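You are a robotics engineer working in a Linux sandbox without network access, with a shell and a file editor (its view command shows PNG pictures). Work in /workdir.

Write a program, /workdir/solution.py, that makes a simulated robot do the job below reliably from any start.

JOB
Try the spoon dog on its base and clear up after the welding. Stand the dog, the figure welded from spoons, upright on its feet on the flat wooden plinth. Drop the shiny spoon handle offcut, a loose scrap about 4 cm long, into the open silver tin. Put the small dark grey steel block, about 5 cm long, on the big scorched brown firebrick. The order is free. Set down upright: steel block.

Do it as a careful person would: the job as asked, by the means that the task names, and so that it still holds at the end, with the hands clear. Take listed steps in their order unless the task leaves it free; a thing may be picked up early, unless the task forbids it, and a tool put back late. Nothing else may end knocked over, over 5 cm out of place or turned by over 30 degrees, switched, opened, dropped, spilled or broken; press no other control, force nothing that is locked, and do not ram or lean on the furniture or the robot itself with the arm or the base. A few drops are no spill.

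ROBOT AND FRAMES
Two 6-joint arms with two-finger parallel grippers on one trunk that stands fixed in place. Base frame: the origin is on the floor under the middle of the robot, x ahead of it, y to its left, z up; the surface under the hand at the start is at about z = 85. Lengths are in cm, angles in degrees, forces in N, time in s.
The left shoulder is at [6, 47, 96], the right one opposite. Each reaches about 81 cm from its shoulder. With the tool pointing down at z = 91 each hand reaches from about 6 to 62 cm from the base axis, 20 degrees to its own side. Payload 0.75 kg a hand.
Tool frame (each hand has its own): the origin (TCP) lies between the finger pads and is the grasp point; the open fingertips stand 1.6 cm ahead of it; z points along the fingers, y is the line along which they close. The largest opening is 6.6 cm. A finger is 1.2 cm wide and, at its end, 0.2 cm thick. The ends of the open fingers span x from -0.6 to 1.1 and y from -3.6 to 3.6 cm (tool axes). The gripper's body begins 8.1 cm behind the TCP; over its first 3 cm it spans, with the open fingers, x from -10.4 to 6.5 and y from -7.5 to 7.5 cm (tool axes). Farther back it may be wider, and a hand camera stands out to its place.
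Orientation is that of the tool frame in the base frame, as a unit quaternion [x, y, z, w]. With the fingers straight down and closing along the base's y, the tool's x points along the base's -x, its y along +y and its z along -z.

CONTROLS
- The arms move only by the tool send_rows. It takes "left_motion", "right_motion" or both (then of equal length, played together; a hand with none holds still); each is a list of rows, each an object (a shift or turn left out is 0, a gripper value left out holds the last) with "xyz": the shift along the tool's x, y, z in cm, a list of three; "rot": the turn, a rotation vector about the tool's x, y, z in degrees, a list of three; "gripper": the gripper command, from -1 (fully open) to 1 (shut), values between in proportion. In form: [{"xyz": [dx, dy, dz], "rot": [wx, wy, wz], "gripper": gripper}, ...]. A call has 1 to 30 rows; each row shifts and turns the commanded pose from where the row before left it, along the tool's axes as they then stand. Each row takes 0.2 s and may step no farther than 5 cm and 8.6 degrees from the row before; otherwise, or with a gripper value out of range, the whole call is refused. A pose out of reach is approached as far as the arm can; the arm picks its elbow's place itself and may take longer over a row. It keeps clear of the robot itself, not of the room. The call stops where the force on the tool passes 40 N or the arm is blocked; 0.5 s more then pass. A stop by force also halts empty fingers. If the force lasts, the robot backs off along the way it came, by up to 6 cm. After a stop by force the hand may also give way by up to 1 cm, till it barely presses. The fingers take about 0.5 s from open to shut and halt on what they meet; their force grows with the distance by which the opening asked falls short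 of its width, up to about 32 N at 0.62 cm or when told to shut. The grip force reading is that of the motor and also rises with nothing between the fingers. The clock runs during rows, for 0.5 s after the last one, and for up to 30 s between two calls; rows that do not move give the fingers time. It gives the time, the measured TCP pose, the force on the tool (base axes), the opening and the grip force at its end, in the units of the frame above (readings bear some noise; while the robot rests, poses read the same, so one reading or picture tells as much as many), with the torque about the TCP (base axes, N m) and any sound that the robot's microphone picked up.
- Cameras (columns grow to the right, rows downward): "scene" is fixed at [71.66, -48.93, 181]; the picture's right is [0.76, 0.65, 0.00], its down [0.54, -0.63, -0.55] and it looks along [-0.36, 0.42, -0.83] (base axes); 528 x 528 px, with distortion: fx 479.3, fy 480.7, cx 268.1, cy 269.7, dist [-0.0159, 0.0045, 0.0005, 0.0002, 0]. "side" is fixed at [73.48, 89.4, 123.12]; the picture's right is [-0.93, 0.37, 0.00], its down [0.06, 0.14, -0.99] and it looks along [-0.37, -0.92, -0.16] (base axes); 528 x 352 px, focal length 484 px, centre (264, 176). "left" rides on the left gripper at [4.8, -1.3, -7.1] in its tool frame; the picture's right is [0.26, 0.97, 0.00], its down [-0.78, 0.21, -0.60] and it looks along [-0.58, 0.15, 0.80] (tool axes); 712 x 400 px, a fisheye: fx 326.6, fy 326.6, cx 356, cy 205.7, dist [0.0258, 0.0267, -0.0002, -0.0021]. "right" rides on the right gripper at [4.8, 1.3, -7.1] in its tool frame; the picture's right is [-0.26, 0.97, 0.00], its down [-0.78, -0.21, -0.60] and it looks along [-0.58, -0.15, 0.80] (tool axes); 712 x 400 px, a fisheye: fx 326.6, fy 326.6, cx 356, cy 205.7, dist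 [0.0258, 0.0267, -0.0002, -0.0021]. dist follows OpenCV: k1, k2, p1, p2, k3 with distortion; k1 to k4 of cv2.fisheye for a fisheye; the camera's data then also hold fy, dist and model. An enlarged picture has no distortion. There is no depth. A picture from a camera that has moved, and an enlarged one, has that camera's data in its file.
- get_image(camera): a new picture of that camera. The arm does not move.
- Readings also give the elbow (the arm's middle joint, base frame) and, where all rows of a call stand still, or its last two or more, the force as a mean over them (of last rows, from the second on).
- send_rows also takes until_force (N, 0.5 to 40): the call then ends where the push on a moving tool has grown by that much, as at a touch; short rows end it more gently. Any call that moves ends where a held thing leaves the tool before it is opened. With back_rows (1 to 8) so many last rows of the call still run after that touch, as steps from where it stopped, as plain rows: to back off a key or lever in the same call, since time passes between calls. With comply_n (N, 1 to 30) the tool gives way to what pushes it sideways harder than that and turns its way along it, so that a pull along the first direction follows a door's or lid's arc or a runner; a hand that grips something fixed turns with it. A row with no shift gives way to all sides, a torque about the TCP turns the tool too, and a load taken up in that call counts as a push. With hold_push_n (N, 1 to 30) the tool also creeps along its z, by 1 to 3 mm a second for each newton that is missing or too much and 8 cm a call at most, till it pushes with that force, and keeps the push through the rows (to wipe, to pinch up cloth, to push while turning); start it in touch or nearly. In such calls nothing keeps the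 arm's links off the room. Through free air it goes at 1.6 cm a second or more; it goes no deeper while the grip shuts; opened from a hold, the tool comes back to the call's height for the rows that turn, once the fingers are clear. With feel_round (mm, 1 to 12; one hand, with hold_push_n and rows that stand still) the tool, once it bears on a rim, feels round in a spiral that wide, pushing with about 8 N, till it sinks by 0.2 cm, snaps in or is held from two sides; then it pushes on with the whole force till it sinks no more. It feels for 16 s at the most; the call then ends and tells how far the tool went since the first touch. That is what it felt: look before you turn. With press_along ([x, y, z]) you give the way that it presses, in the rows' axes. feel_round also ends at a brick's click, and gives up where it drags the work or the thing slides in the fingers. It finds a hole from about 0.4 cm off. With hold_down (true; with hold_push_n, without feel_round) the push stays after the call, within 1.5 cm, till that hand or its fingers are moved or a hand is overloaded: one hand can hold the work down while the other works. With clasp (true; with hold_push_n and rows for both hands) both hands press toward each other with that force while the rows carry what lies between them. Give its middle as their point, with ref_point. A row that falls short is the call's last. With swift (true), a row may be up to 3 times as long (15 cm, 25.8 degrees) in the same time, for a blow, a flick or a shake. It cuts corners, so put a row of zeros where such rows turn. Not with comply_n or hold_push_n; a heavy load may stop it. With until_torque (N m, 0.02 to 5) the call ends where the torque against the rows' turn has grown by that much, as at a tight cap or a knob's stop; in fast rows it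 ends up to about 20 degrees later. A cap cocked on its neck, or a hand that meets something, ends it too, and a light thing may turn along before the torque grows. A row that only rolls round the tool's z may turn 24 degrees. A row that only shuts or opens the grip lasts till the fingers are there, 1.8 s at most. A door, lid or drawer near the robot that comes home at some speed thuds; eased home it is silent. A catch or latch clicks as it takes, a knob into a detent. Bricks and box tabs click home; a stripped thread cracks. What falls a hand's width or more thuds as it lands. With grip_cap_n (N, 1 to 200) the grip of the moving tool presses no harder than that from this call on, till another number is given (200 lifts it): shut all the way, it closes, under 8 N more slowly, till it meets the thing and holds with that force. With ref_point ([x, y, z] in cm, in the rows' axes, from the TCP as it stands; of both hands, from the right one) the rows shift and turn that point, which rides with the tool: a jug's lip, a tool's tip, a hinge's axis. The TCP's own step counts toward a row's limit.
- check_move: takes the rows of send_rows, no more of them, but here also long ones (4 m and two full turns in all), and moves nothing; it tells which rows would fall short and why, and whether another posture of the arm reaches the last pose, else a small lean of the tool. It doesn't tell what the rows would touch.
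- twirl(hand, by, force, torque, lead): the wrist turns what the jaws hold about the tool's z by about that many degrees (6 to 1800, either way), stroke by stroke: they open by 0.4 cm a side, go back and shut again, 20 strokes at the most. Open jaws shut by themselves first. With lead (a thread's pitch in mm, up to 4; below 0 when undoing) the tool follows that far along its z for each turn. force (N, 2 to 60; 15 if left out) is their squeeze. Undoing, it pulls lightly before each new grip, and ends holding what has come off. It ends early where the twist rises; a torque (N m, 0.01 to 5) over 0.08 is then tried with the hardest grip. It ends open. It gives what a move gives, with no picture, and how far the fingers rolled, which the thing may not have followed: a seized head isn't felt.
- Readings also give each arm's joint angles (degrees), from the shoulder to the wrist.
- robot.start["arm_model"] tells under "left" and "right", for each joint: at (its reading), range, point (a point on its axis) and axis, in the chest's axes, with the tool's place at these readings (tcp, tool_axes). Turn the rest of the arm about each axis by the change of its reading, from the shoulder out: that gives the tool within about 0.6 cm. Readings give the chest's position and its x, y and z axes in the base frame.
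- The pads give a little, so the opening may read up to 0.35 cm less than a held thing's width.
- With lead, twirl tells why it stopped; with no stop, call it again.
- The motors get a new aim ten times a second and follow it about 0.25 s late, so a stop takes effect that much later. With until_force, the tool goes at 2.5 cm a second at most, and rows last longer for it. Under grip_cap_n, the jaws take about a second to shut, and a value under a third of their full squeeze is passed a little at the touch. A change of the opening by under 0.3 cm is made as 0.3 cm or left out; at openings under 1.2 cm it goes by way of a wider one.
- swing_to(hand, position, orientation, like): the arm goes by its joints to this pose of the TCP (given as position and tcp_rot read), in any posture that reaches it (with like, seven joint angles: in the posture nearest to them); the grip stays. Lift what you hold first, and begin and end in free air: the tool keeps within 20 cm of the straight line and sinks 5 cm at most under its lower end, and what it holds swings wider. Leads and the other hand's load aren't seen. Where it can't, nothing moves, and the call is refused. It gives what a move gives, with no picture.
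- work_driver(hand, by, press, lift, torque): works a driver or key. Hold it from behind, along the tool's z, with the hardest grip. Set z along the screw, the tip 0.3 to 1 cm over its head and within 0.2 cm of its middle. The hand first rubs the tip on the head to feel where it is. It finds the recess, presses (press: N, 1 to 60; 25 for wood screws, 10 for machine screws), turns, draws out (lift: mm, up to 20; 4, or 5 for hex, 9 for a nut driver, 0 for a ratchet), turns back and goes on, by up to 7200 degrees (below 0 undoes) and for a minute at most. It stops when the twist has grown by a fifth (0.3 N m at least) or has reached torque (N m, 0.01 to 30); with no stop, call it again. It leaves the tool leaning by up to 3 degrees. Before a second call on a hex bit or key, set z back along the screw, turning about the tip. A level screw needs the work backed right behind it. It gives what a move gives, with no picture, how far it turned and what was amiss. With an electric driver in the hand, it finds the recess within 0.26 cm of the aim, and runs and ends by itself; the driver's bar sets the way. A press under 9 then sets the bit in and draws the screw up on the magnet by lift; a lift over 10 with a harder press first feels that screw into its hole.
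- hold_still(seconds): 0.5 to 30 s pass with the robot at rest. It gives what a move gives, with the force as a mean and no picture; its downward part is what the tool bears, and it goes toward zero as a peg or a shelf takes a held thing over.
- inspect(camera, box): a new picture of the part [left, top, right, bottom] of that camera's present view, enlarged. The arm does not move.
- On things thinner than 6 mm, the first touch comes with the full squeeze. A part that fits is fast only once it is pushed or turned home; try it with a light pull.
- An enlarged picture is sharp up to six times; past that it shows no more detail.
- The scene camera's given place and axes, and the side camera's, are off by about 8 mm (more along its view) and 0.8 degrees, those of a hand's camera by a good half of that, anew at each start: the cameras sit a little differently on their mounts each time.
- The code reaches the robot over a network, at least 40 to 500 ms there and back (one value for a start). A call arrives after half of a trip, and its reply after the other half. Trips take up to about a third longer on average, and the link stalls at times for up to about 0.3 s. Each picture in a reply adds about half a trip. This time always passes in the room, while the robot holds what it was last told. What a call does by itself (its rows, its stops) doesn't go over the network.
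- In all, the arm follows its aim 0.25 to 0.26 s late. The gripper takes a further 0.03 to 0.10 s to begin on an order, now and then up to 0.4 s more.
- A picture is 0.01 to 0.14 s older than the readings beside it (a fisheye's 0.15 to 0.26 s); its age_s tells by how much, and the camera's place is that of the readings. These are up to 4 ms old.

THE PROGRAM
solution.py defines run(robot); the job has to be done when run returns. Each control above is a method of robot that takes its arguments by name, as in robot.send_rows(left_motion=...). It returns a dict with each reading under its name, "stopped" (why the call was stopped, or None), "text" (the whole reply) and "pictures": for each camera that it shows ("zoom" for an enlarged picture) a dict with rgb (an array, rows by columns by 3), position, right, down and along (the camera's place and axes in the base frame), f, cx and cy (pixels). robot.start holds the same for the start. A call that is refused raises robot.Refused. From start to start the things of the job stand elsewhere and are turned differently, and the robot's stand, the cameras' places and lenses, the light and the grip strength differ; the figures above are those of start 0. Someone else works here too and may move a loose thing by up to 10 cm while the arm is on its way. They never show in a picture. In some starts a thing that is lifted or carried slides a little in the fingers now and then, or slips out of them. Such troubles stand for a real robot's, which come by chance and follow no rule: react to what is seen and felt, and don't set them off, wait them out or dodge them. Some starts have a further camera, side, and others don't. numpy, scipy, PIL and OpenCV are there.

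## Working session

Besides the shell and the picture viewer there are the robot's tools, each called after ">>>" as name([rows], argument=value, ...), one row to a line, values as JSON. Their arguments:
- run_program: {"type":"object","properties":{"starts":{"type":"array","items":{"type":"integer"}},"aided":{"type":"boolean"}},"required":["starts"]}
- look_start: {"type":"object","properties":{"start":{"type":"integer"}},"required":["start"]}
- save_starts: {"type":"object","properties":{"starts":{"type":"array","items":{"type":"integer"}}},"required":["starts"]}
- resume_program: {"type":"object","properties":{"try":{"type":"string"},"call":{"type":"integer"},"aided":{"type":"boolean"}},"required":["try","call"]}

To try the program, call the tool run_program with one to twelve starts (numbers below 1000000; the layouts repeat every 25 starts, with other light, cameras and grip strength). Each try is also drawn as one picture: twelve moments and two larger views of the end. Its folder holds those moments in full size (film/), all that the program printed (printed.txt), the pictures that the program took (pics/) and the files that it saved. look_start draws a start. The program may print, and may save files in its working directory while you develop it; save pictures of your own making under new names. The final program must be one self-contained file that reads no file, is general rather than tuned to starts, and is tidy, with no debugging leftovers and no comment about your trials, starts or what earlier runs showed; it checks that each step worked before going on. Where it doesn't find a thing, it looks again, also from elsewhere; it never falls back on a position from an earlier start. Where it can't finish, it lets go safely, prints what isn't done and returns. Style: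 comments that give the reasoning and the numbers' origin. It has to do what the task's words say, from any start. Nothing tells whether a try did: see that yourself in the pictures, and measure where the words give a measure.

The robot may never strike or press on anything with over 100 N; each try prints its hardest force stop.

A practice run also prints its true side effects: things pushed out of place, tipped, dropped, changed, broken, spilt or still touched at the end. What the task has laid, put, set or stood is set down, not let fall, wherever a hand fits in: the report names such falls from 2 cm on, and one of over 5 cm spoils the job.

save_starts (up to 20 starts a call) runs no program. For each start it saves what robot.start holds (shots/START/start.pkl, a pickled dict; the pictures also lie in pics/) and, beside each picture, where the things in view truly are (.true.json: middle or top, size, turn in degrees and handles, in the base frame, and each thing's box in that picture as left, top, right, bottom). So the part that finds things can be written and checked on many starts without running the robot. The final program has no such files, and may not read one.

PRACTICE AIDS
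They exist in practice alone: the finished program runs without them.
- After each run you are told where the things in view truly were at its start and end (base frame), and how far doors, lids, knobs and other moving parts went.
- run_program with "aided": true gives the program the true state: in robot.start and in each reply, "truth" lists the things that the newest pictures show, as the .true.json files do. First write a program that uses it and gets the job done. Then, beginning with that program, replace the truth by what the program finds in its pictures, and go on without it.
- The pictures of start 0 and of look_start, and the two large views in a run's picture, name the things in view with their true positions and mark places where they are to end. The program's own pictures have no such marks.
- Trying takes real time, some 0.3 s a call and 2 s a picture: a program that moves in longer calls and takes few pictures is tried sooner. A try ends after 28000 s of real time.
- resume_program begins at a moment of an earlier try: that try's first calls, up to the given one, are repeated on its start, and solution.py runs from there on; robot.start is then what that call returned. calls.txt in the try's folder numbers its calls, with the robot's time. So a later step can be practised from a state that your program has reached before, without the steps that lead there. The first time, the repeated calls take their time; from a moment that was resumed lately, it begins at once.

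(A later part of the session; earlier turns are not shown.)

```bash
cd /workdir && cat src/c_vision.py
```

```text
# -------------------------------------------------------------------- vision


def faces(view, edges):
    return ((view.eye - edges[:, :3]) * edges[:, 6:]).sum(1) >= 0


def fit_edges(scene, guess, spread, reach, finest=0.06):
    """Adjust the numbers x until the model edges lie on edges in the pictures.

    scene(x) gives pairs of a view and edges. The edge strength is sampled across each
    model edge, up to reach cm away, and a narrowing window picks what counts, so that
    glints and shadows pull little. spread says how far x may be from the guess.
    """
    guess, spread = np.asarray(guess, float), np.asarray(spread, float)
    x = guess.copy()
    for span in np.geomspace(reach, max(4 * finest, reach / 4), 3):
        across = np.linspace(-span, span, 41 if span < 0.6 else 61)
        nudged = [scene(x + 1e-3 * e) for e in np.eye(len(x))]
        slopes, strengths = [], []
        for k, (view, edges) in enumerate(scene(x)):
            uv = view.project(edges[:, :3])
            along = unit(view.project(edges[:, :3] + 0.01 * edges[:, 3:6]) - uv)
            normal = along[:, ::-1] * [-1, 1]
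            per_cm = view.focal[0] / np.linalg.norm(edges[:, :3] - view.eye, axis=1)
            slopes.append(np.stack([((n[k][0].project(n[k][1][:, :3]) - uv) * normal).sum(1) / per_cm / 1e-3
                                    for n in nudged], 1))
            spots = uv[:, None] + normal[:, None] * (across * per_cm[:, None])[..., None]
            step = sum(view.sample(view.tone, spots + (a * along + normal)[:, None])
                       - view.sample(view.tone, spots + (a * along - normal)[:, None]) for a in (-2, 0, 2))
            step = np.linalg.norm(step, axis=-1) / 3
            # A step of 0.12 (12 %) stands clear of grain and mottle; more adds little.
            strength = step ** 2 / (step ** 2 + 0.12 ** 2) * np.sqrt(step + 0.05)
            strengths.append(strength * view.shows(spots) * faces(view, edges)[:, None])
        J, strength, change = np.vstack(slopes), np.vstack(strengths), np.zeros(len(x))
        for width in np.geomspace(span / 2, max(finest, span / 8), 12):
            window = np.exp(-0.5 * ((across - (J @ change)[:, None]) / width) ** 2)
            pull = window * strength
            support = pull.sum(1) / window.sum(1).clip(1e-6)
            aim = (pull * across).sum(1) / pull.sum(1).clip(1e-9)
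            weight = support / (support + 0.03) / (2 * width) ** 2
            change = np.linalg.solve(J.T @ (J * weight[:, None]) + np.diag(spread ** -2.0),
                                     J.T @ (weight * aim) + (guess - x) / spread ** 2)
        x = x + change
    return x


def edge_field(tone, faint=0.12):
    """Edge strength (0 to 1) as a complex number at twice the angle of the edge's normal."""
    slope = cv2.Sobel(tone, cv2.CV_32F, 1, 0, scale=0.25) + 1j * cv2.Sobel(tone, cv2.CV_32F, 0, 1, scale=0.25)
    square = (slope * slope).sum(2)
    return (square / (np.abs(square) + faint ** 2)).astype(np.complex64)


def quality(name, tone):
    if name == "dark":
        return -tone[..., 0]
    if name == "warm":
        return np.ascontiguousarray(tone[..., 1])
    return cv2.GaussianBlur(np.abs(edge_field(tone, 0.25)), (0, 0), 1.5)


def search(shape, views, floor, spots, count):
    """The likeliest poses of a shape that stands at height floor, on one of the spots.

    The pictures are redrawn as seen from straight above at each height at which the
    shape has level edges; there every place and heading can be scored by shifting.
    The spots are points 1 cm apart.
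    """
    cell, low = shape.cell, spots[:, :2].min(0) - 0.5
    pad = int((shape.radius + 3) / cell)
    size = ((spots[:, :2].max(0) + 0.5 - low) / cell).astype(int) + 1
    xs, ys = (low[k] + cell * np.arange(-pad, size[k] + pad) for k in (0, 1))
    grid = np.stack(np.broadcast_arrays(xs, ys[:, None], floor), -1)

    near = cKDTree(spots[:, :2]).query(grid[..., :2], p=np.inf, distance_upper_bound=0.6)[0] < 1

    def from_above(z, measure):
        total, weight = 0, np.zeros(grid.shape[:2], np.float32)
        for view in views:
            uv = view.project(grid + z * Z)
            shown = cv2.erode(view.shows(uv).astype(np.uint8), np.ones((3, 3))) > 0
            if shown.any():
                values = measure(view.sample(view.tone, uv))
                if not np.iscomplexobj(values):  # each camera has its own brightness and cast
                    values = values - np.median(values[shown & near] if (shown & near).any() else values[shown])
                total, weight = total + values * shown, weight + shown
        return total / np.maximum(weight, 1)

    def gathered(fields, points):
        total = np.zeros(size[::-1], np.float32)
        for field, (i, j) in zip(fields, np.round(points[:, :2] / cell).astype(int) + pad):
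            total += field[j:j + size[1], i:i + size[0]]
        return total / len(points)

    edges = shape.edges[np.abs(shape.edges[:, 5]) < 0.65]
    levels = np.round(edges[:, 2] / (2.5 * cell))
    responses = {}
    for level in set(levels):
        field = from_above(edges[levels == level, 2].mean(), edge_field)
        responses[level] = [cv2.GaussianBlur(-(field * np.exp(-1j * k * np.pi / 4)).real.astype(np.float32),
                                             (0, 0), 0.8) for k in range(8)]
    if shape.cue:
        name, contrast, lowest = shape.cue
        # A solid covers its own footprint at every height; beside it, one height shows past it.
        cover = np.tanh(np.minimum(*(from_above(z, lambda tone: quality(name, tone))
                                     for z in (lowest, shape.height))) / contrast)
        inner, outer = (border(shape.footprint, 0, k * cell, 6 * cell) for k in (-3, 4))

    best, best_turn = np.full(size[::-1], -1.0), np.zeros(size[::-1])
    sight = views[-1].eye - spots.mean(0)
    for angle in np.arange(*shape.headings, np.degrees(2 * cell / shape.radius)):
        T = pose(axes=turn(Z, angle))
        E = carried(T, edges)
        shown = E[:, 6:] @ sight >= 0
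        ways = np.round(np.arctan2(E[:, 4], E[:, 3]) * 8 / np.pi).astype(int) % 8
        score = gathered([responses[level][k] for level, k in zip(levels[shown], ways[shown])], E[shown])
        if shape.cue:
            score += 0.7 * (gathered([cover] * len(inner), apply(T, inner))
                            - gathered([cover] * len(outer), apply(T, outer)))
        best_turn[score > best] = angle
        best = np.maximum(best, score)
    best[~near[pad:-pad, pad:-pad]] = -2
    found = []
    for _ in range(count):
        j, i = np.unravel_index(best.argmax(), best.shape)
        found.append(pose((low[0] + i * cell, low[1] + j * cell, floor), turn(Z, best_turn[j, i])))
        cv2.circle(best, (int(i), int(j)), 8, -2.0, -1)
    return found


def score(shape, views, T):
    """How well the pictures show the shape at the pose T: about 0 for not at all, 1 at best."""
    edges, total, seen = carried(T, shape.edges), 0.0, 0.0
    for view in views:
        uv = view.project(edges[:, :3])
        shown = view.shows(uv) & faces(view, edges)
        if shown.sum() < 5:
            continue
        # The picture is judged at about the coarseness of the shape's own grid.
        per_cell = shape.cell * view.focal[0] / np.linalg.norm(T[:3, 3] - view.eye)
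        shrink = 2 ** min(0, np.round(3 * np.log2(1.5 / per_cell)) / 3)
        if shrink not in view.shrunk:
            tone = cv2.resize(view.tone, None, fx=shrink, fy=shrink, interpolation=cv2.INTER_AREA)
            view.shrunk[shrink] = tone, edge_field(tone)[..., None].view(np.float32)
        tone, field = view.shrunk[shrink]

        def agreement(E):
            at = view.project(E[..., :3])
            along = unit(view.project(E[..., :3] + 0.01 * E[..., 3:6]) - at) @ [1, 1j]
            return -(view.sample(field, (at + 0.5) * shrink - 0.5) @ [1, 1j] * along.conj() ** 2).real

        value = agreement(edges)[shown].mean()
        if shape.cue:
            name, contrast, lowest = shape.cue
            corners = shape.parts[0][shape.parts[0][:, 2] >= lowest]
            hull = cv2.convexHull(view.project(apply(T, corners)).astype(np.float32))[:, 0]
            rims = [border(hull, 0, k * per_cell, 2 * per_cell)[:, :2] for k in (-2, 5)]
            rims = [rim[view.shows(rim)] for rim in rims]
            if all(len(rim) for rim in rims):
                on, off = (view.sample(quality(name, tone), (rim + 0.5) * shrink - 0.5) for rim in rims)
                value = (value + 0.7 * np.tanh(2 * (on[:, None] - off) / contrast).mean()) / 1.7
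        if shape.beyond:
            runs = np.array([carried(T, run) for run in shape.beyond])
            ends = (agreement(runs) * view.shows(view.project(runs[..., :3]))).mean(1).reshape(2, -1).max(1)
            value -= 0.5 * (ends - 0.3).clip(0).mean()
        share = shown.sum() / faces(view, edges).sum()
        total, seen = total + value * share, seen + share
    return total / max(seen, 0.7)  # what is mostly hidden cannot score in full


def settle(shape, views, T, spread=(1, 1, 0.03, 1e-3, 1e-3, 0.2), reach=None):
    """The pose near T that fits the pictures best; by default the thing stays level."""
    x = fit_edges(lambda x: [(view, carried(twisted(T, x), shape.edges)) for view in views],
                  np.zeros(6), spread, reach or 3 * shape.cell)
    return twisted(T, x)


class Bench:
    """The welding plate and the bench round it, as a map of their stains and scratches.

    The fixed camera draws the map. Matching a hand picture with it tells where that
    hand really is, which the motors' readings do only to a centimetre and some degrees.
    """

    CELL = 0.1

    def __init__(self, plate):
        self.plate = plate
        self.corners = apply(plate, PLATE.parts[0])
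        self.rear = self.corners[:, 0].min() - 0.5  # the bench ends just behind the plate
        self.low = np.array([self.rear, plate[1, 3] - 55])
        xs, ys = (self.low[k] + np.arange(0, extent, self.CELL) for k, extent in enumerate((62, 110)))
        self.grid = np.stack(np.broadcast_arrays(xs, ys[:, None], 0.0), -1)
        self.grid[..., 2] = self.height(self.grid)
        self.marks = self.known = None

    def height(self, points):
        return np.where(depth_in(self.corners, points) > 0, PLATE_TOP, BENCH)

    def texture(self, view, grid):
        """Marks between 1 and 6 mm in size as seen from above, and where they are seen."""
        uv = view.project(grid)
        shown = view.shows(uv).astype(np.float32)
        grey = view.sample(view.tone, uv)[..., 0] * shown
        fine, coarse = (cv2.GaussianBlur(grey, (0, 0), s) / cv2.GaussianBlur(shown, (0, 0), s).clip(1e-3)
                        for s in (0.8, 6))
        return np.tanh((fine - coarse) / 0.12) * shown, shown

    def draw(self, views):
        marks, shown = np.sum([self.texture(view, self.grid) for view in views], 0)
        self.marks, self.known = marks / shown.clip(1), shown.clip(0, 1)

    def matches(self, view, half, reach):
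        """Points of the map, the pixels at which the view shows them, and how alike they look."""
        h, r = int(half / self.CELL), int(reach / self.CELL)
        foot = ((view.eye[:2] - self.low) / self.CELL).astype(int)
        span = int(min(1.6 * (view.eye[2] - PLATE_TOP) + 8, 45) / self.CELL)  # beyond, the view is too flat
        window = tuple(slice(max(0, c - span), max(1, c + span)) for c in foot[::-1])
        grid, marks, known = self.grid[window], self.marks[window], self.known[window]
        seen, shown = (np.pad(a, r) for a in self.texture(view, grid))
        seen += np.random.default_rng(0).normal(0, 0.01, seen.shape).astype(np.float32)  # no flat patch may match
        found = []
        for i in range(h, marks.shape[0] - h, h):
            for j in range(h, marks.shape[1] - h, h):
                patch, area = np.s_[i - h:i + h + 1, j - h:j + h + 1], np.s_[i - h:i + h + 2 * r + 1, j - h:j + h + 2 * r + 1]
                if known[patch].mean() < 0.75 or shown[area].mean() < 0.5:
                    continue
                m = cv2.matchTemplate(seen[area], marks[patch], cv2.TM_CCOEFF_NORMED)
                _, top, _, (u, v) = cv2.minMaxLoc(m)
                if top > 0.35 and 0 < u < 2 * r and 0 < v < 2 * r:
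                    shift = [at - r + (b - a) / (4 * top - 2 * a - 2 * b + 1e-9)
                             for at, a, b in ((u, m[v, u - 1], m[v, u + 1]), (v, m[v - 1, u], m[v + 1, u]))]
                    found.append(np.r_[grid[i, j], grid[i, j] + np.r_[shift, 0] * self.CELL, top])
        found = np.array(found).reshape(-1, 7)
        return found[:, :3], view.project(found[:, 3:6]), found[:, 6]

    def locate(self, view, mount, tool, doubt):
        """The tool's true pose and its covariance, from a guess with covariance doubt; or None."""
        def camera(x):
            return view.at(twisted(tool, x) @ mount)

        x, prior, dice = np.zeros(6), np.linalg.inv(doubt), np.random.default_rng(0)
        wide = np.clip(4 * np.sqrt(doubt[0, 0] + doubt[1, 1] + 25 ** 2 * np.trace(doubt[3:, 3:])), 2, 7)
        for half, reach, slack in ((2.0, wide, 0.4), (1.6, 1.5, 0.2), (1.3, 0.6, 0.1)):
            points, pixels, alike = self.matches(camera(x), half, reach)
            if len(points) < 8:
                return None
            per_cm = view.focal[0] / np.linalg.norm(points - camera(x).eye, axis=1, keepdims=True)

            def misses(x):
                miss = (camera(x).project(points) - pixels) / per_cm
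                return miss, np.stack([((camera(x + 1e-4 * e).project(points) - pixels) / per_cm - miss) / 1e-4
                                       for e in np.eye(6)], -1)

            if reach == wide:  # many matches are wrong at first: try threes, keep the one most agree with
                miss, J = misses(x)
                trials = []
                for _ in range(500):
                    three = dice.choice(len(points), 3, replace=False, p=alike ** 3 / (alike ** 3).sum())
                    A = J[three].reshape(6, 6) / 0.25
                    trials.append(np.linalg.solve(A.T @ A + prior, -A.T @ miss[three].ravel() / 0.25))
                x = max(trials, key=lambda d: alike @ np.exp(-((miss + J @ d) ** 2).sum(1) / (2 * slack ** 2))
                        - 0.1 * d @ prior @ d)
            for _ in range(8):
                miss, J = misses(x)
                weight = (alike / (1 + (miss ** 2).sum(1) / slack ** 2) / slack) ** 2
                H = np.einsum("n,nai,naj->ij", weight, J, J) + prior
                x = x - np.linalg.solve(H, np.einsum("n,nai,na->i", weight, J, miss) + prior @ x)
        agreeing = (np.linalg.norm(miss, axis=1) < 1.5 * slack).sum()
        self.debug = agreeing, len(points)
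        return (twisted(tool, x), np.linalg.inv(H)) if agreeing >= max(12, 0.4 * len(points)) else None
```

```bash
cd /workdir && cat src/d_arm.py src/e_room.py
```

```text
# ---------------------------------------------------------------------- arms
# Link lengths and the elbow's set-off are those of robot.start["arm_model"].

UPPER_ARM, FOREARM, HAND, SET_OFF = 30.58, 30.0, 20.0, 11.23
FULL_GAP = 6.6
TOOL_AXES = np.column_stack([-Z, Y, X])  # the tool's axes in those of the last link
DOWN = np.column_stack([-X, Y, -Z])


def forward(shoulder, q):
    """Tool pose, and a point on and the axis of each joint, at the angles q (degrees)."""
    swing = turn(Z, q[0])
    elbow = shoulder + swing @ turn(Y, q[1] + SET_OFF) @ Z * UPPER_ARM
    fore = swing @ turn(Y, q[1] + q[2] - 90)
    wrist = elbow + fore[:, 0] * FOREARM
    rolled = fore @ turn(X, q[3])
    last = rolled @ turn(Y, q[4]) @ turn(X, q[5])
    points = np.array([shoulder, shoulder, elbow, wrist, wrist, wrist])
    axes = np.array([Z, swing[:, 1], swing[:, 1], fore[:, 0], rolled[:, 1], last[:, 0]])
    return pose(wrist + last[:, 0] * HAND, last @ TOOL_AXES), points, axes


def joint_angles(shoulder, T):
    """The elbow-up posture for a tool pose, or for many; out of reach, the arm is left straight."""
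    d = T[..., :3, 3] - HAND * T[..., :3, 2] - shoulder
    span = np.linalg.norm(d, axis=-1)
    upper, fore = (np.arccos(np.clip((a * a + span * span - b * b) / (2 * a * span), -1, 1))
                   for a, b in ((UPPER_ARM, FOREARM), (FOREARM, UPPER_ARM)))
    swing, lean = np.arctan2(d[..., 1], d[..., 0]), np.arccos(d[..., 2] / span)
    side = np.stack([-np.sin(swing), np.cos(swing), 0 * swing], -1)
    ahead = np.sin(lean + fore)[..., None] * np.cross(side, Z) + np.cos(lean + fore)[..., None] * Z
    M = np.stack([ahead, side, np.cross(ahead, side)], -2) @ T[..., :3, :3] @ TOOL_AXES.T
    q = [swing, lean - upper, upper + fore, np.arctan2(M[..., 1, 0], -M[..., 2, 0]),
         np.arccos(M[..., 0, 0].clip(-1, 1)), np.arctan2(M[..., 0, 1], M[..., 0, 2])]
    return np.degrees(np.stack(q, -1)) + [0, -SET_OFF, SET_OFF, 0, 0, 0]


def joint_twists(shoulder, q):
    """Columns: the tool's twist per radian of each joint."""
    T, points, axes = forward(shoulder, q)
    return np.hstack([np.cross(axes, T[:3, 3] - points), axes]).T


def pointing(azimuth, tilt):
    """Tool axes: fingers down, swung out toward the azimuth by tilt, closing level."""
    return turn(Z, azimuth) @ turn(Y, -tilt) @ DOWN


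class Arm:
    """One arm, moved in the room's frame.

    The tool lies off its readings much as if each joint were read a few degrees wrong.
    Each hand picture that matches the bench measures that error; the offsets of the
    joints, and of the arm's foot in the room, are fitted to those measurements, with most
    weight on the ones made in a like posture.
    """

    OFFSETS = np.r_[np.radians([1.5, 2, 2, 3, 3, 3]), 1.8, 1.8, 0.4]  # their likely size
    # The joints' ranges less a margin. Under 32 degrees the elbow is nearly straight, and
    # under 15 the wrist's two rolls line up and would have to spin.
    LOWEST, HIGHEST = np.array([(-115, 115), (-70, 62), (32, 160), (-160, 160), (15, 119), (-166, 166)]).T

    def __init__(self, robot, side):
        self.robot, self.side, self.sign = robot, side, 1 if side == "left" else -1
        self.shoulder = np.array([6.0, 47.0 * self.sign, 96.0])
        self.foot = self.shoulder  # the shoulder in the room's frame
        self.home = pose((24, 47 * self.sign, 114), DOWN)
        self.measured = []
        self.note(robot.start)
        self.mount = self.find_mount(View(robot.start["pictures"][side]))

    def note(self, reply):
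        self.read = pose(reply[self.side + "_position"],
                         Rotation.from_quat(reply[self.side + "_tcp_rot"]).as_matrix())
        self.gap, self.squeeze = reply[self.side + "_finger_gap"], reply[self.side + "_grip_force"]

    def find_mount(self, view):
        """The camera's pose in the tool frame. It sits up to 1 cm off; the fingers show how."""
        x, told = np.zeros(6), inverse(self.read) @ view.frame
        for reach, finest in ((1.0, 0.2), (0.4, 0.025)):
            x = fit_edges(lambda x: [(view.at(twisted(told, x)), finger_edges(self.gap))],
                          x, [0.4] * 3 + [0.008] * 3, reach, finest)
        return twisted(told, x)

    def error(self, read):
        """The twist from a read pose to the true one, its covariance, and the fitted offsets."""
        q = joint_angles(self.shoulder, read)
        H, b = np.diag(self.OFFSETS ** -2.0), np.zeros(9)
        for then, A, twist, doubt in self.measured:
            # Play and sag: a fifth of a degree a joint on the spot, more in other postures.
            loose = np.radians(0.2 + 0.012 * np.linalg.norm(q - then)) * A[:, :6]
            weighted = np.linalg.solve(doubt + loose @ loose.T + 1e-3 * A[:, 6:] @ A[:, 6:].T, A).T
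            H, b = H + weighted @ A, b + weighted @ twist
        A, offsets = self.slopes(q), np.linalg.solve(H, b)
        return A @ offsets, A @ np.linalg.solve(H, A.T), offsets

    def slopes(self, q):
        return np.hstack([joint_twists(self.shoulder, q), np.eye(6, 3)])

    @property
    def tool(self):
        return twisted(self.read, self.error(self.read)[0])

    def reading_for(self, T):
        read = T
        for _ in range(3):
            read = twisted(T, -self.error(read)[0])
        return read

    def posture(self, T):
        return joint_angles(self.foot, T)

    def slack(self, T):
        """Degrees left to the nearest joint limit at the tool pose (or poses) T."""
        q = self.posture(T)
        return np.minimum(q - self.LOWEST, self.HIGHEST - q).min(-1)

    def send(self, rows, **options):
        """Play the rows. Two still rows at the end let the arm, 0.25 s late, come to rest."""
        rows = rows + [{}, {}]
        for first in range(0, len(rows), 30):
            reply = self.robot.send_rows(**{self.side + "_motion": rows[first:first + 30]}, **options)
            self.note(reply)
            self.reply = reply
            if reply["stopped"] or "out of reach" in reply["text"]:
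                return False
        return True

    def follow(self, poses, pace=3.0):
        """Move through the poses at pace cm a row. False if the arm was stopped.

        The rows are steps from the present reading, so the lag that the soft joints have
        now is allowed for.
        """
        rows, last = [], self.read
        for T in poses:
            for step in line(last, self.reading_for(T), pace, min(8.0, 2.5 * pace)):
                D = inverse(last) @ step
                rows.append({"xyz": D[:3, 3].tolist(), "rot": np.degrees(twist_between(np.eye(4), D)[3:]).tolist()})
                last = step
        return self.send(rows)

    def move(self, T, within=0.3, pace=2.0, tries=4):
        """Go straight to T, and on by what friction in the joints leaves over."""
        for _ in range(tries):
            if not self.follow([T], pace):
                return False
            distance, angle = apart(self.tool, T)
            if distance < within and angle < 8 * within:
                break
        return True

    def press(self, T):
        """Sink to T and on until something holds the tool up.

        Friction swamps the force readings, but the soft joints give about 14 N a cm, so an
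        aim half a centimetre too deep is a light press, and the tool is seen to stay behind.
        """
        down, deep = self.read[2, :3] * -1, 0.5
        self.follow([shifted(T, -deep * Z)], 0.15)
        for _ in range(3):
            height = self.read[2, 3]
            if self.tool[2, 3] - (T[2, 3] - deep) > 0.3 and self.tool[2, 3] < T[2, 3] + 0.15:
                break
            self.send([{"xyz": (0.15 * down).tolist()}] * 2)
            deep += 0.3
            if height - self.read[2, 3] < 0.08 and deep > 1:
                break

    def open_to(self, gap):
        self.send([{"gripper": float(np.clip(1 - 2 * gap / FULL_GAP, -1, 1))}, {}])

    def shut(self):
        """Shut in one go: orders in small steps leave the grip slack."""
        self.send([{"gripper": 1}, {}])

    @property
    def holding(self):
        return self.gap > 0.3 and self.squeeze > 8

    def look(self, bench):
        """A hand picture, placed in the room."""
        view = View(self.robot.get_image(camera=self.side)["pictures"][self.side]).at(self.mount)
        view = view.without(finger_parts(self.gap), margin=5)
        rows, columns = np.indices(view.open.shape)
        view.open[np.hypot(columns - view.centre[0], rows - view.centre[1]) > 365] = 0  # the lens's dark corners
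        twist, doubt, _ = self.error(self.read)
        tool = twisted(self.read, twist)
        found = bench.locate(view, self.mount, tool, doubt + np.diag([0.4] * 3 + [0.02] * 3) ** 2)
        self.debug = tool, found
        if found:
            tool, doubt = found
            q = joint_angles(self.shoulder, self.read)
            self.measured.append((q, self.slopes(q), twist_between(self.read, tool), doubt))
            self.foot = self.shoulder + self.error(self.read)[2][6:]
        return view.at(tool @ self.mount)


# ---------------------------------------------------------------------- room


class Trouble(Exception):
    """A step did not work; the text says what was seen or felt."""


CUBE = np.array(list(product((0, 1), repeat=3)))
# The gripper's body as boxes in the tool frame: finger rail, wrist, motor and camera.
BOXES = np.array([(-3.5, -7.5, -11.5, 3.2, 7.5, -8.1), (-3.5, -3.5, -23.5, 3.5, 3.5, -8.1),
                  (-10.5, -2.5, -14, -3, 2.5, -8.1), (3, -3, -10.5, 6.5, 3, -6.4)])
BODY = BOXES[:, None, :3] + CUBE * (BOXES[:, 3:] - BOXES[:, :3])[:, None]
FINGER_FACES = [ConvexHull(part).equations for part in finger_parts(0)[1::2]]
LINK_RADIUS = 4.5
CEILING = 141.0  # the bench lamp's head hangs at about 145


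class Room:
    """The arms, the bench and where the things were last seen."""

    def __init__(self, robot):
        self.robot = robot
        self.arms = [Arm(robot, side) for side in ("left", "right")]
        self.overview = View(robot.start["pictures"]["scene"])
        self.correction = np.eye(4)  # of the fixed camera's pose
        self.bench = None
        self.at = {}

    # ---- seeing

    def robot_parts(self):
        parts = []
        for arm in self.arms:
            tool = arm.tool
            parts += [apply(tool, part) for part in list(BODY) + finger_parts(arm.gap)]
            joints = forward(arm.foot, arm.posture(tool))[1][1:4]
            parts += [np.vstack([p + (2 * CUBE - 1) * 3.5 for p in pair]) for pair in zip(joints, joints[1:])]
        return parts

    def enlarged(self, box):
        view = View(self.robot.inspect(camera="scene", box=[int(b) for b in box])["pictures"]["zoom"])
        return view.at(self.correction @ view.frame).without(self.robot_parts(), margin=6)

    def tiles(self):
        """The bench within the arms' reach, through the fixed camera, about three times enlarged."""
        uv = self.overview.project(filled(rectangle(55, 110) + [50, 0], BENCH, 4))
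        size = np.array(self.overview.open.shape[::-1])
        boxes = [np.r_[low, low + 0.36 * size] for low in 0.32 * size * np.indices((3, 3)).reshape(2, -1).T]
        return [self.enlarged(b) for b in boxes if ((uv > b[:2] + 10) & (uv < b[2:] - 10)).all(1).sum() > 3]

    def close_up(self, point, radius):
        camera = self.overview.at(self.correction @ self.overview.frame)
        size = np.array(camera.open.shape[::-1])
        half = min(radius * camera.focal[0] / np.linalg.norm(point - camera.eye), size.min() / 2)
        middle = np.clip(camera.project(point), half, size - half)
        return self.enlarged(np.r_[middle - half, middle + half])

    def parts(self, shapes):
        return [apply(self.at[shape], part) for shape in shapes if shape in self.at for part in shape.parts]

    def top(self, shape):
        return self.at[shape][2, 3] + shape.height

    def ground(self, points, shape=None):
        """The height at which a shape would rest at these points."""
        z = self.bench.height(points)
        for slab in (PLINTH, BRICK):
            if slab in self.at and shape not in (PLINTH, BRICK, TIN):
                z = np.where(depth_in(self.parts([slab])[0], points) > 0, self.top(slab), z)
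        return z

    def unhidden(self, views, shape, floor):
        """The views less the things that are tall enough to hide this one."""
        taller = [other for other in self.at if other is not shape and self.top(other) > floor + shape.height - 0.5]
        return [view.without(self.parts(taller)) for view in views]

    def seek(self, shape, views, near=None, within=13.0, floors=None):
        """Find a shape in the views, near a pose or anywhere, and note it. True if it is there."""
        spots = self.bench.grid[5::10, 5::10].reshape(-1, 3)
        if near is not None:
            spots = spots[np.hypot(*(spots - near[:3, 3])[:, :2].T) < within]
        heights = self.ground(spots, shape)
        matches = []
        for floor in floors or np.unique(heights):
            here = spots[np.abs(heights - floor) < 0.3]
            for other in self.at:  # two things cannot stand in one place
                if other not in (shape, DOG) and self.top(other) > floor + 0.5 > self.at[other][2, 3]:
                    here = here[depth_in(self.parts([other])[0], here) < -0.25 * shape.radius]
            if len(here):
                clear = self.unhidden(views, shape, floor)
                guesses = search(shape, clear, floor, here, 6 + len(here) // 60 if shape.beyond else 5)
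                if near is not None and abs(near[2, 3] - floor) < 0.5:
                    guesses.append(near)
                matches += [(score(shape, clear, T), T) for T in (settle(shape, clear, T) for T in guesses)]
        best, T = max(matches, key=lambda match: match[0], default=(0, None))
        self.debug = sorted(matches, key=lambda match: -match[0])
        if best >= shape.enough:
            self.at[shape] = T
        return best >= shape.enough

    def review(self, shapes, views):
        """Look for those things again whose places are in view. Returns the ones seen."""
        seen = []
        for shape in sorted(shapes, key=lambda shape: -shape.radius):  # the big ones hide the others
            T = self.at[shape]
            shown = max(view.shows(view.project(apply(T, shape.edges[:, :3]))).mean()
                        for view in self.unhidden(views, shape, T[2, 3]))
            if shown > 0.3 and self.seek(shape, views, T, floors=[T[2, 3]]):
                seen.append(shape)
        return seen

    def find_plate(self, views):
        """Find the plate, and by its known height and level correct the fixed camera."""
        anywhere = filled(rectangle(45, 120) + [42, 0], PLATE_TOP, 1.0)
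        plinth = search(PLINTH, views, PLATE_TOP, anywhere, 1)[0]
        clear = [view.without([apply(plinth, PLINTH.parts[0])]) for view in views]
        # The holes repeat along the plate; that it carries the plinth tells which is which.
        spots = anywhere[depth_in(PLATE_CORNERS + plinth[:2, 3], anywhere) > 1.5]
        holes = PLATE.edges[np.hypot(*(np.abs(PLATE.edges[:, None, :2] - HOLES)).T).min(0) < 0.9]
        matches = []
        for guess in search(PLATE, clear, PLATE_TOP, spots, 4):
            def corrected(x):
                change = twisted(guess, np.r_[0, 0, x[:3], 0]) @ inverse(guess)
                return change, twisted(guess, np.r_[x[3:5], 0, 0, 0, x[5]])

            def scene(x, edges):
                change, plate = corrected(x)
                return [(view.at(change @ view.frame), carried(plate, edges)) for view in clear]

            spread = [1.5, 0.015, 0.015, 2, 2, 0.05]
            x = fit_edges(lambda x: scene(x, np.vstack([holes, PLATE.edges[::3]])), np.zeros(6), spread, 1.2, 0.15)
            x = fit_edges(lambda x: scene(x, np.vstack([holes, PLATE.edges[::6]])), x, spread, 0.5)
            change, plate = corrected(x)
            matches.append((score(PLATE, [view.at(change @ view.frame) for view in clear], plate), change, plate))
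        best, change, plate = max(matches, key=lambda match: match[0])
        self.debug = sorted(matches, key=lambda match: -match[0])
        if best < PLATE.enough:
            return None
        self.correction, self.bench = change @ self.correction, Bench(plate)
        return [view.at(change @ view.frame) for view in views]

    # ---- keeping clear

    def obstacles(self, but=None):
        """Points of all that the robot must not touch."""
        # The earth clamp bites the plate's rear left corner, its lever rising away from it.
        # Beside the plate stand bent spoons up to 12 cm tall; before it, nothing over 5 cm.
        clamp = [(x, y, min(1.8 + 0.3 * (y - 26.6), 6)) for x in (-13.4, -11.6) for y in np.arange(26.6, 46, 1.0)]
        beside = [(x, side * y, 10.5) for x in range(-12, 20, 4) for y in range(40, 64, 4) for side in (-1, 1)]
        before = [(x, y, 3) for x in range(20, 48, 4) for y in range(-52, 56, 4)]
        return np.vstack([apply(self.bench.plate, clamp + beside + before)]
                         + [apply(T, shape.body) for shape, T in self.at.items() if shape is not but])

    def clearance(self, arm, T, gap, obstacles):
        """Least distance of the arm from anything. All but the fingers are counted 1 cm fatter."""
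        p = apply(inverse(T), obstacles)
        p = p[np.linalg.norm(p + 9 * Z, axis=1) < 22]
        out = np.maximum(BOXES[:, :3] - p[:, None], p[:, None] - BOXES[:, 3:])
        distances = [(np.linalg.norm(out.clip(0), axis=-1) + out.max(-1).clip(None, 0)).min(initial=9) - 1]
        p[:, 1] = np.abs(p[:, 1]) - gap / 2
        distances += [(p @ planes[:, :3].T + planes[:, 3]).max(1).min(initial=9) for planes in FINGER_FACES]
        corners = apply(T, BODY)
        distances.append(corners[..., 2].min() - PLATE_TOP - 1)
        elbow, wrist = forward(arm.foot, arm.posture(T))[1][2:4]
        along = ((obstacles - elbow) @ (wrist - elbow) / FOREARM ** 2).clip(0, 1)
        distances.append(np.linalg.norm(obstacles - elbow - along[:, None] * (wrist - elbow), axis=1).min()
                         - LINK_RADIUS - 1)
        distances.append(CEILING - wrist[2] - LINK_RADIUS + 2)
        # The arm's own foot and turret, 11 cm round, up to the shoulder and a little over.
        low_parts = np.vstack([corners.reshape(-1, 3), wrist - LINK_RADIUS * Z])
        distances.append(np.maximum(np.hypot(*(low_parts - arm.foot)[:, :2].T) - 12, low_parts[:, 2] - 106).min())
        return min(distances)

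    def route(self, arm, A, B, gap, held=None, grip=None):
        """The lowest clear way from A to B, as poses: up, across and down; or None.

        Across goes straight if it can, else by the joints, which a thing that has to
        stay level does not allow.
        """
        obstacles = self.obstacles(but=held)
        tree = cKDTree(obstacles)

        def room_at(T):
            room = self.clearance(arm, T, gap, obstacles)
            lowest = apply(T, np.vstack(finger_parts(gap)[:2]))
            if held:
                body = apply(T @ inverse(grip), held.body)
                room, lowest = min(room, tree.query(body)[0].min()), np.vstack([lowest, body])
            return min(room, (lowest[:, 2] - self.ground(lowest)).min())

        def clear(poses):
            for T in poses:
                # Near the two ends the way may be as tight as they are.
                need = min([1.2 if held else 2.0] + [room - 0.15 + 0.25 * max(0, apart(T, end)[0] - 1) for end, room in ends])
                if arm.slack(T) < least or room_at(T) < need:
                    return False
            return True

        ends, least = [(T, room_at(T)) for T in (A, B)], min(arm.slack(A), arm.slack(B), 0) - 4
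        lower = min(A[2, 3], B[2, 3])
        for z in [lower] + list(np.arange(max(A[2, 3], B[2, 3]), 122, 2.0)):
            up, over = (reachable(arm, shifted(T, max(0, z - T[2, 3]) * Z)) for T in (A, B))
            rise, fall = line(A, up, 2, 5), line(over, B, 2, 5)
            if not (clear(rise) and clear(fall)):
                continue
            qa, qb = arm.posture(up), arm.posture(over)
            swing = [forward(arm.foot, q)[0] for q in np.linspace(qa, qb, 2 + int(np.abs(qb - qa).max() / 4))[1:]]
            straight = line(up, over, 2, 5)
            jump = np.abs(np.diff([qa] + [arm.posture(T) for T in straight], axis=0)).max()
            for across in ([straight] if jump < 12 else []) + ([] if held in (DOG, BLOCK) else [swing]):
                if clear(across):
                    return [T for leg, start in ((rise, A), (across, up), (fall, over)) for T in leg
                            if max(apart(start, leg[-1])) > 0.05]
        return None

    def travel(self, arm, B, held=None, grip=None):
        """Go to B by a clear way, with the other arm out of it; slowly with a load."""
        other = self.arms[1 - self.arms.index(arm)]
        if apart(other.tool, other.home)[0] > 6 and B is not arm.home:
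            self.travel(other, other.home)
        way = self.route(arm, arm.tool, B, arm.gap, held, grip)
        if way is None:
            raise Trouble(f"the {arm.side} arm has no clear way")
        if not arm.follow(way, 1.5 if held else 3.0):
            raise Trouble(f"the {arm.side} arm was stopped on its way")


def reachable(arm, T):
    """T, drawn level toward the shoulder as far as is needed to leave the elbow bent."""
    wrist = T[:3, 3] - HAND * T[:3, 2] - arm.foot
    excess = np.hypot(*wrist[:2]) - np.sqrt(max(59.5 ** 2 - wrist[2] ** 2, 1))
    return shifted(T, -max(excess, 0) * unit(wrist * [1, 1, 0]))
```

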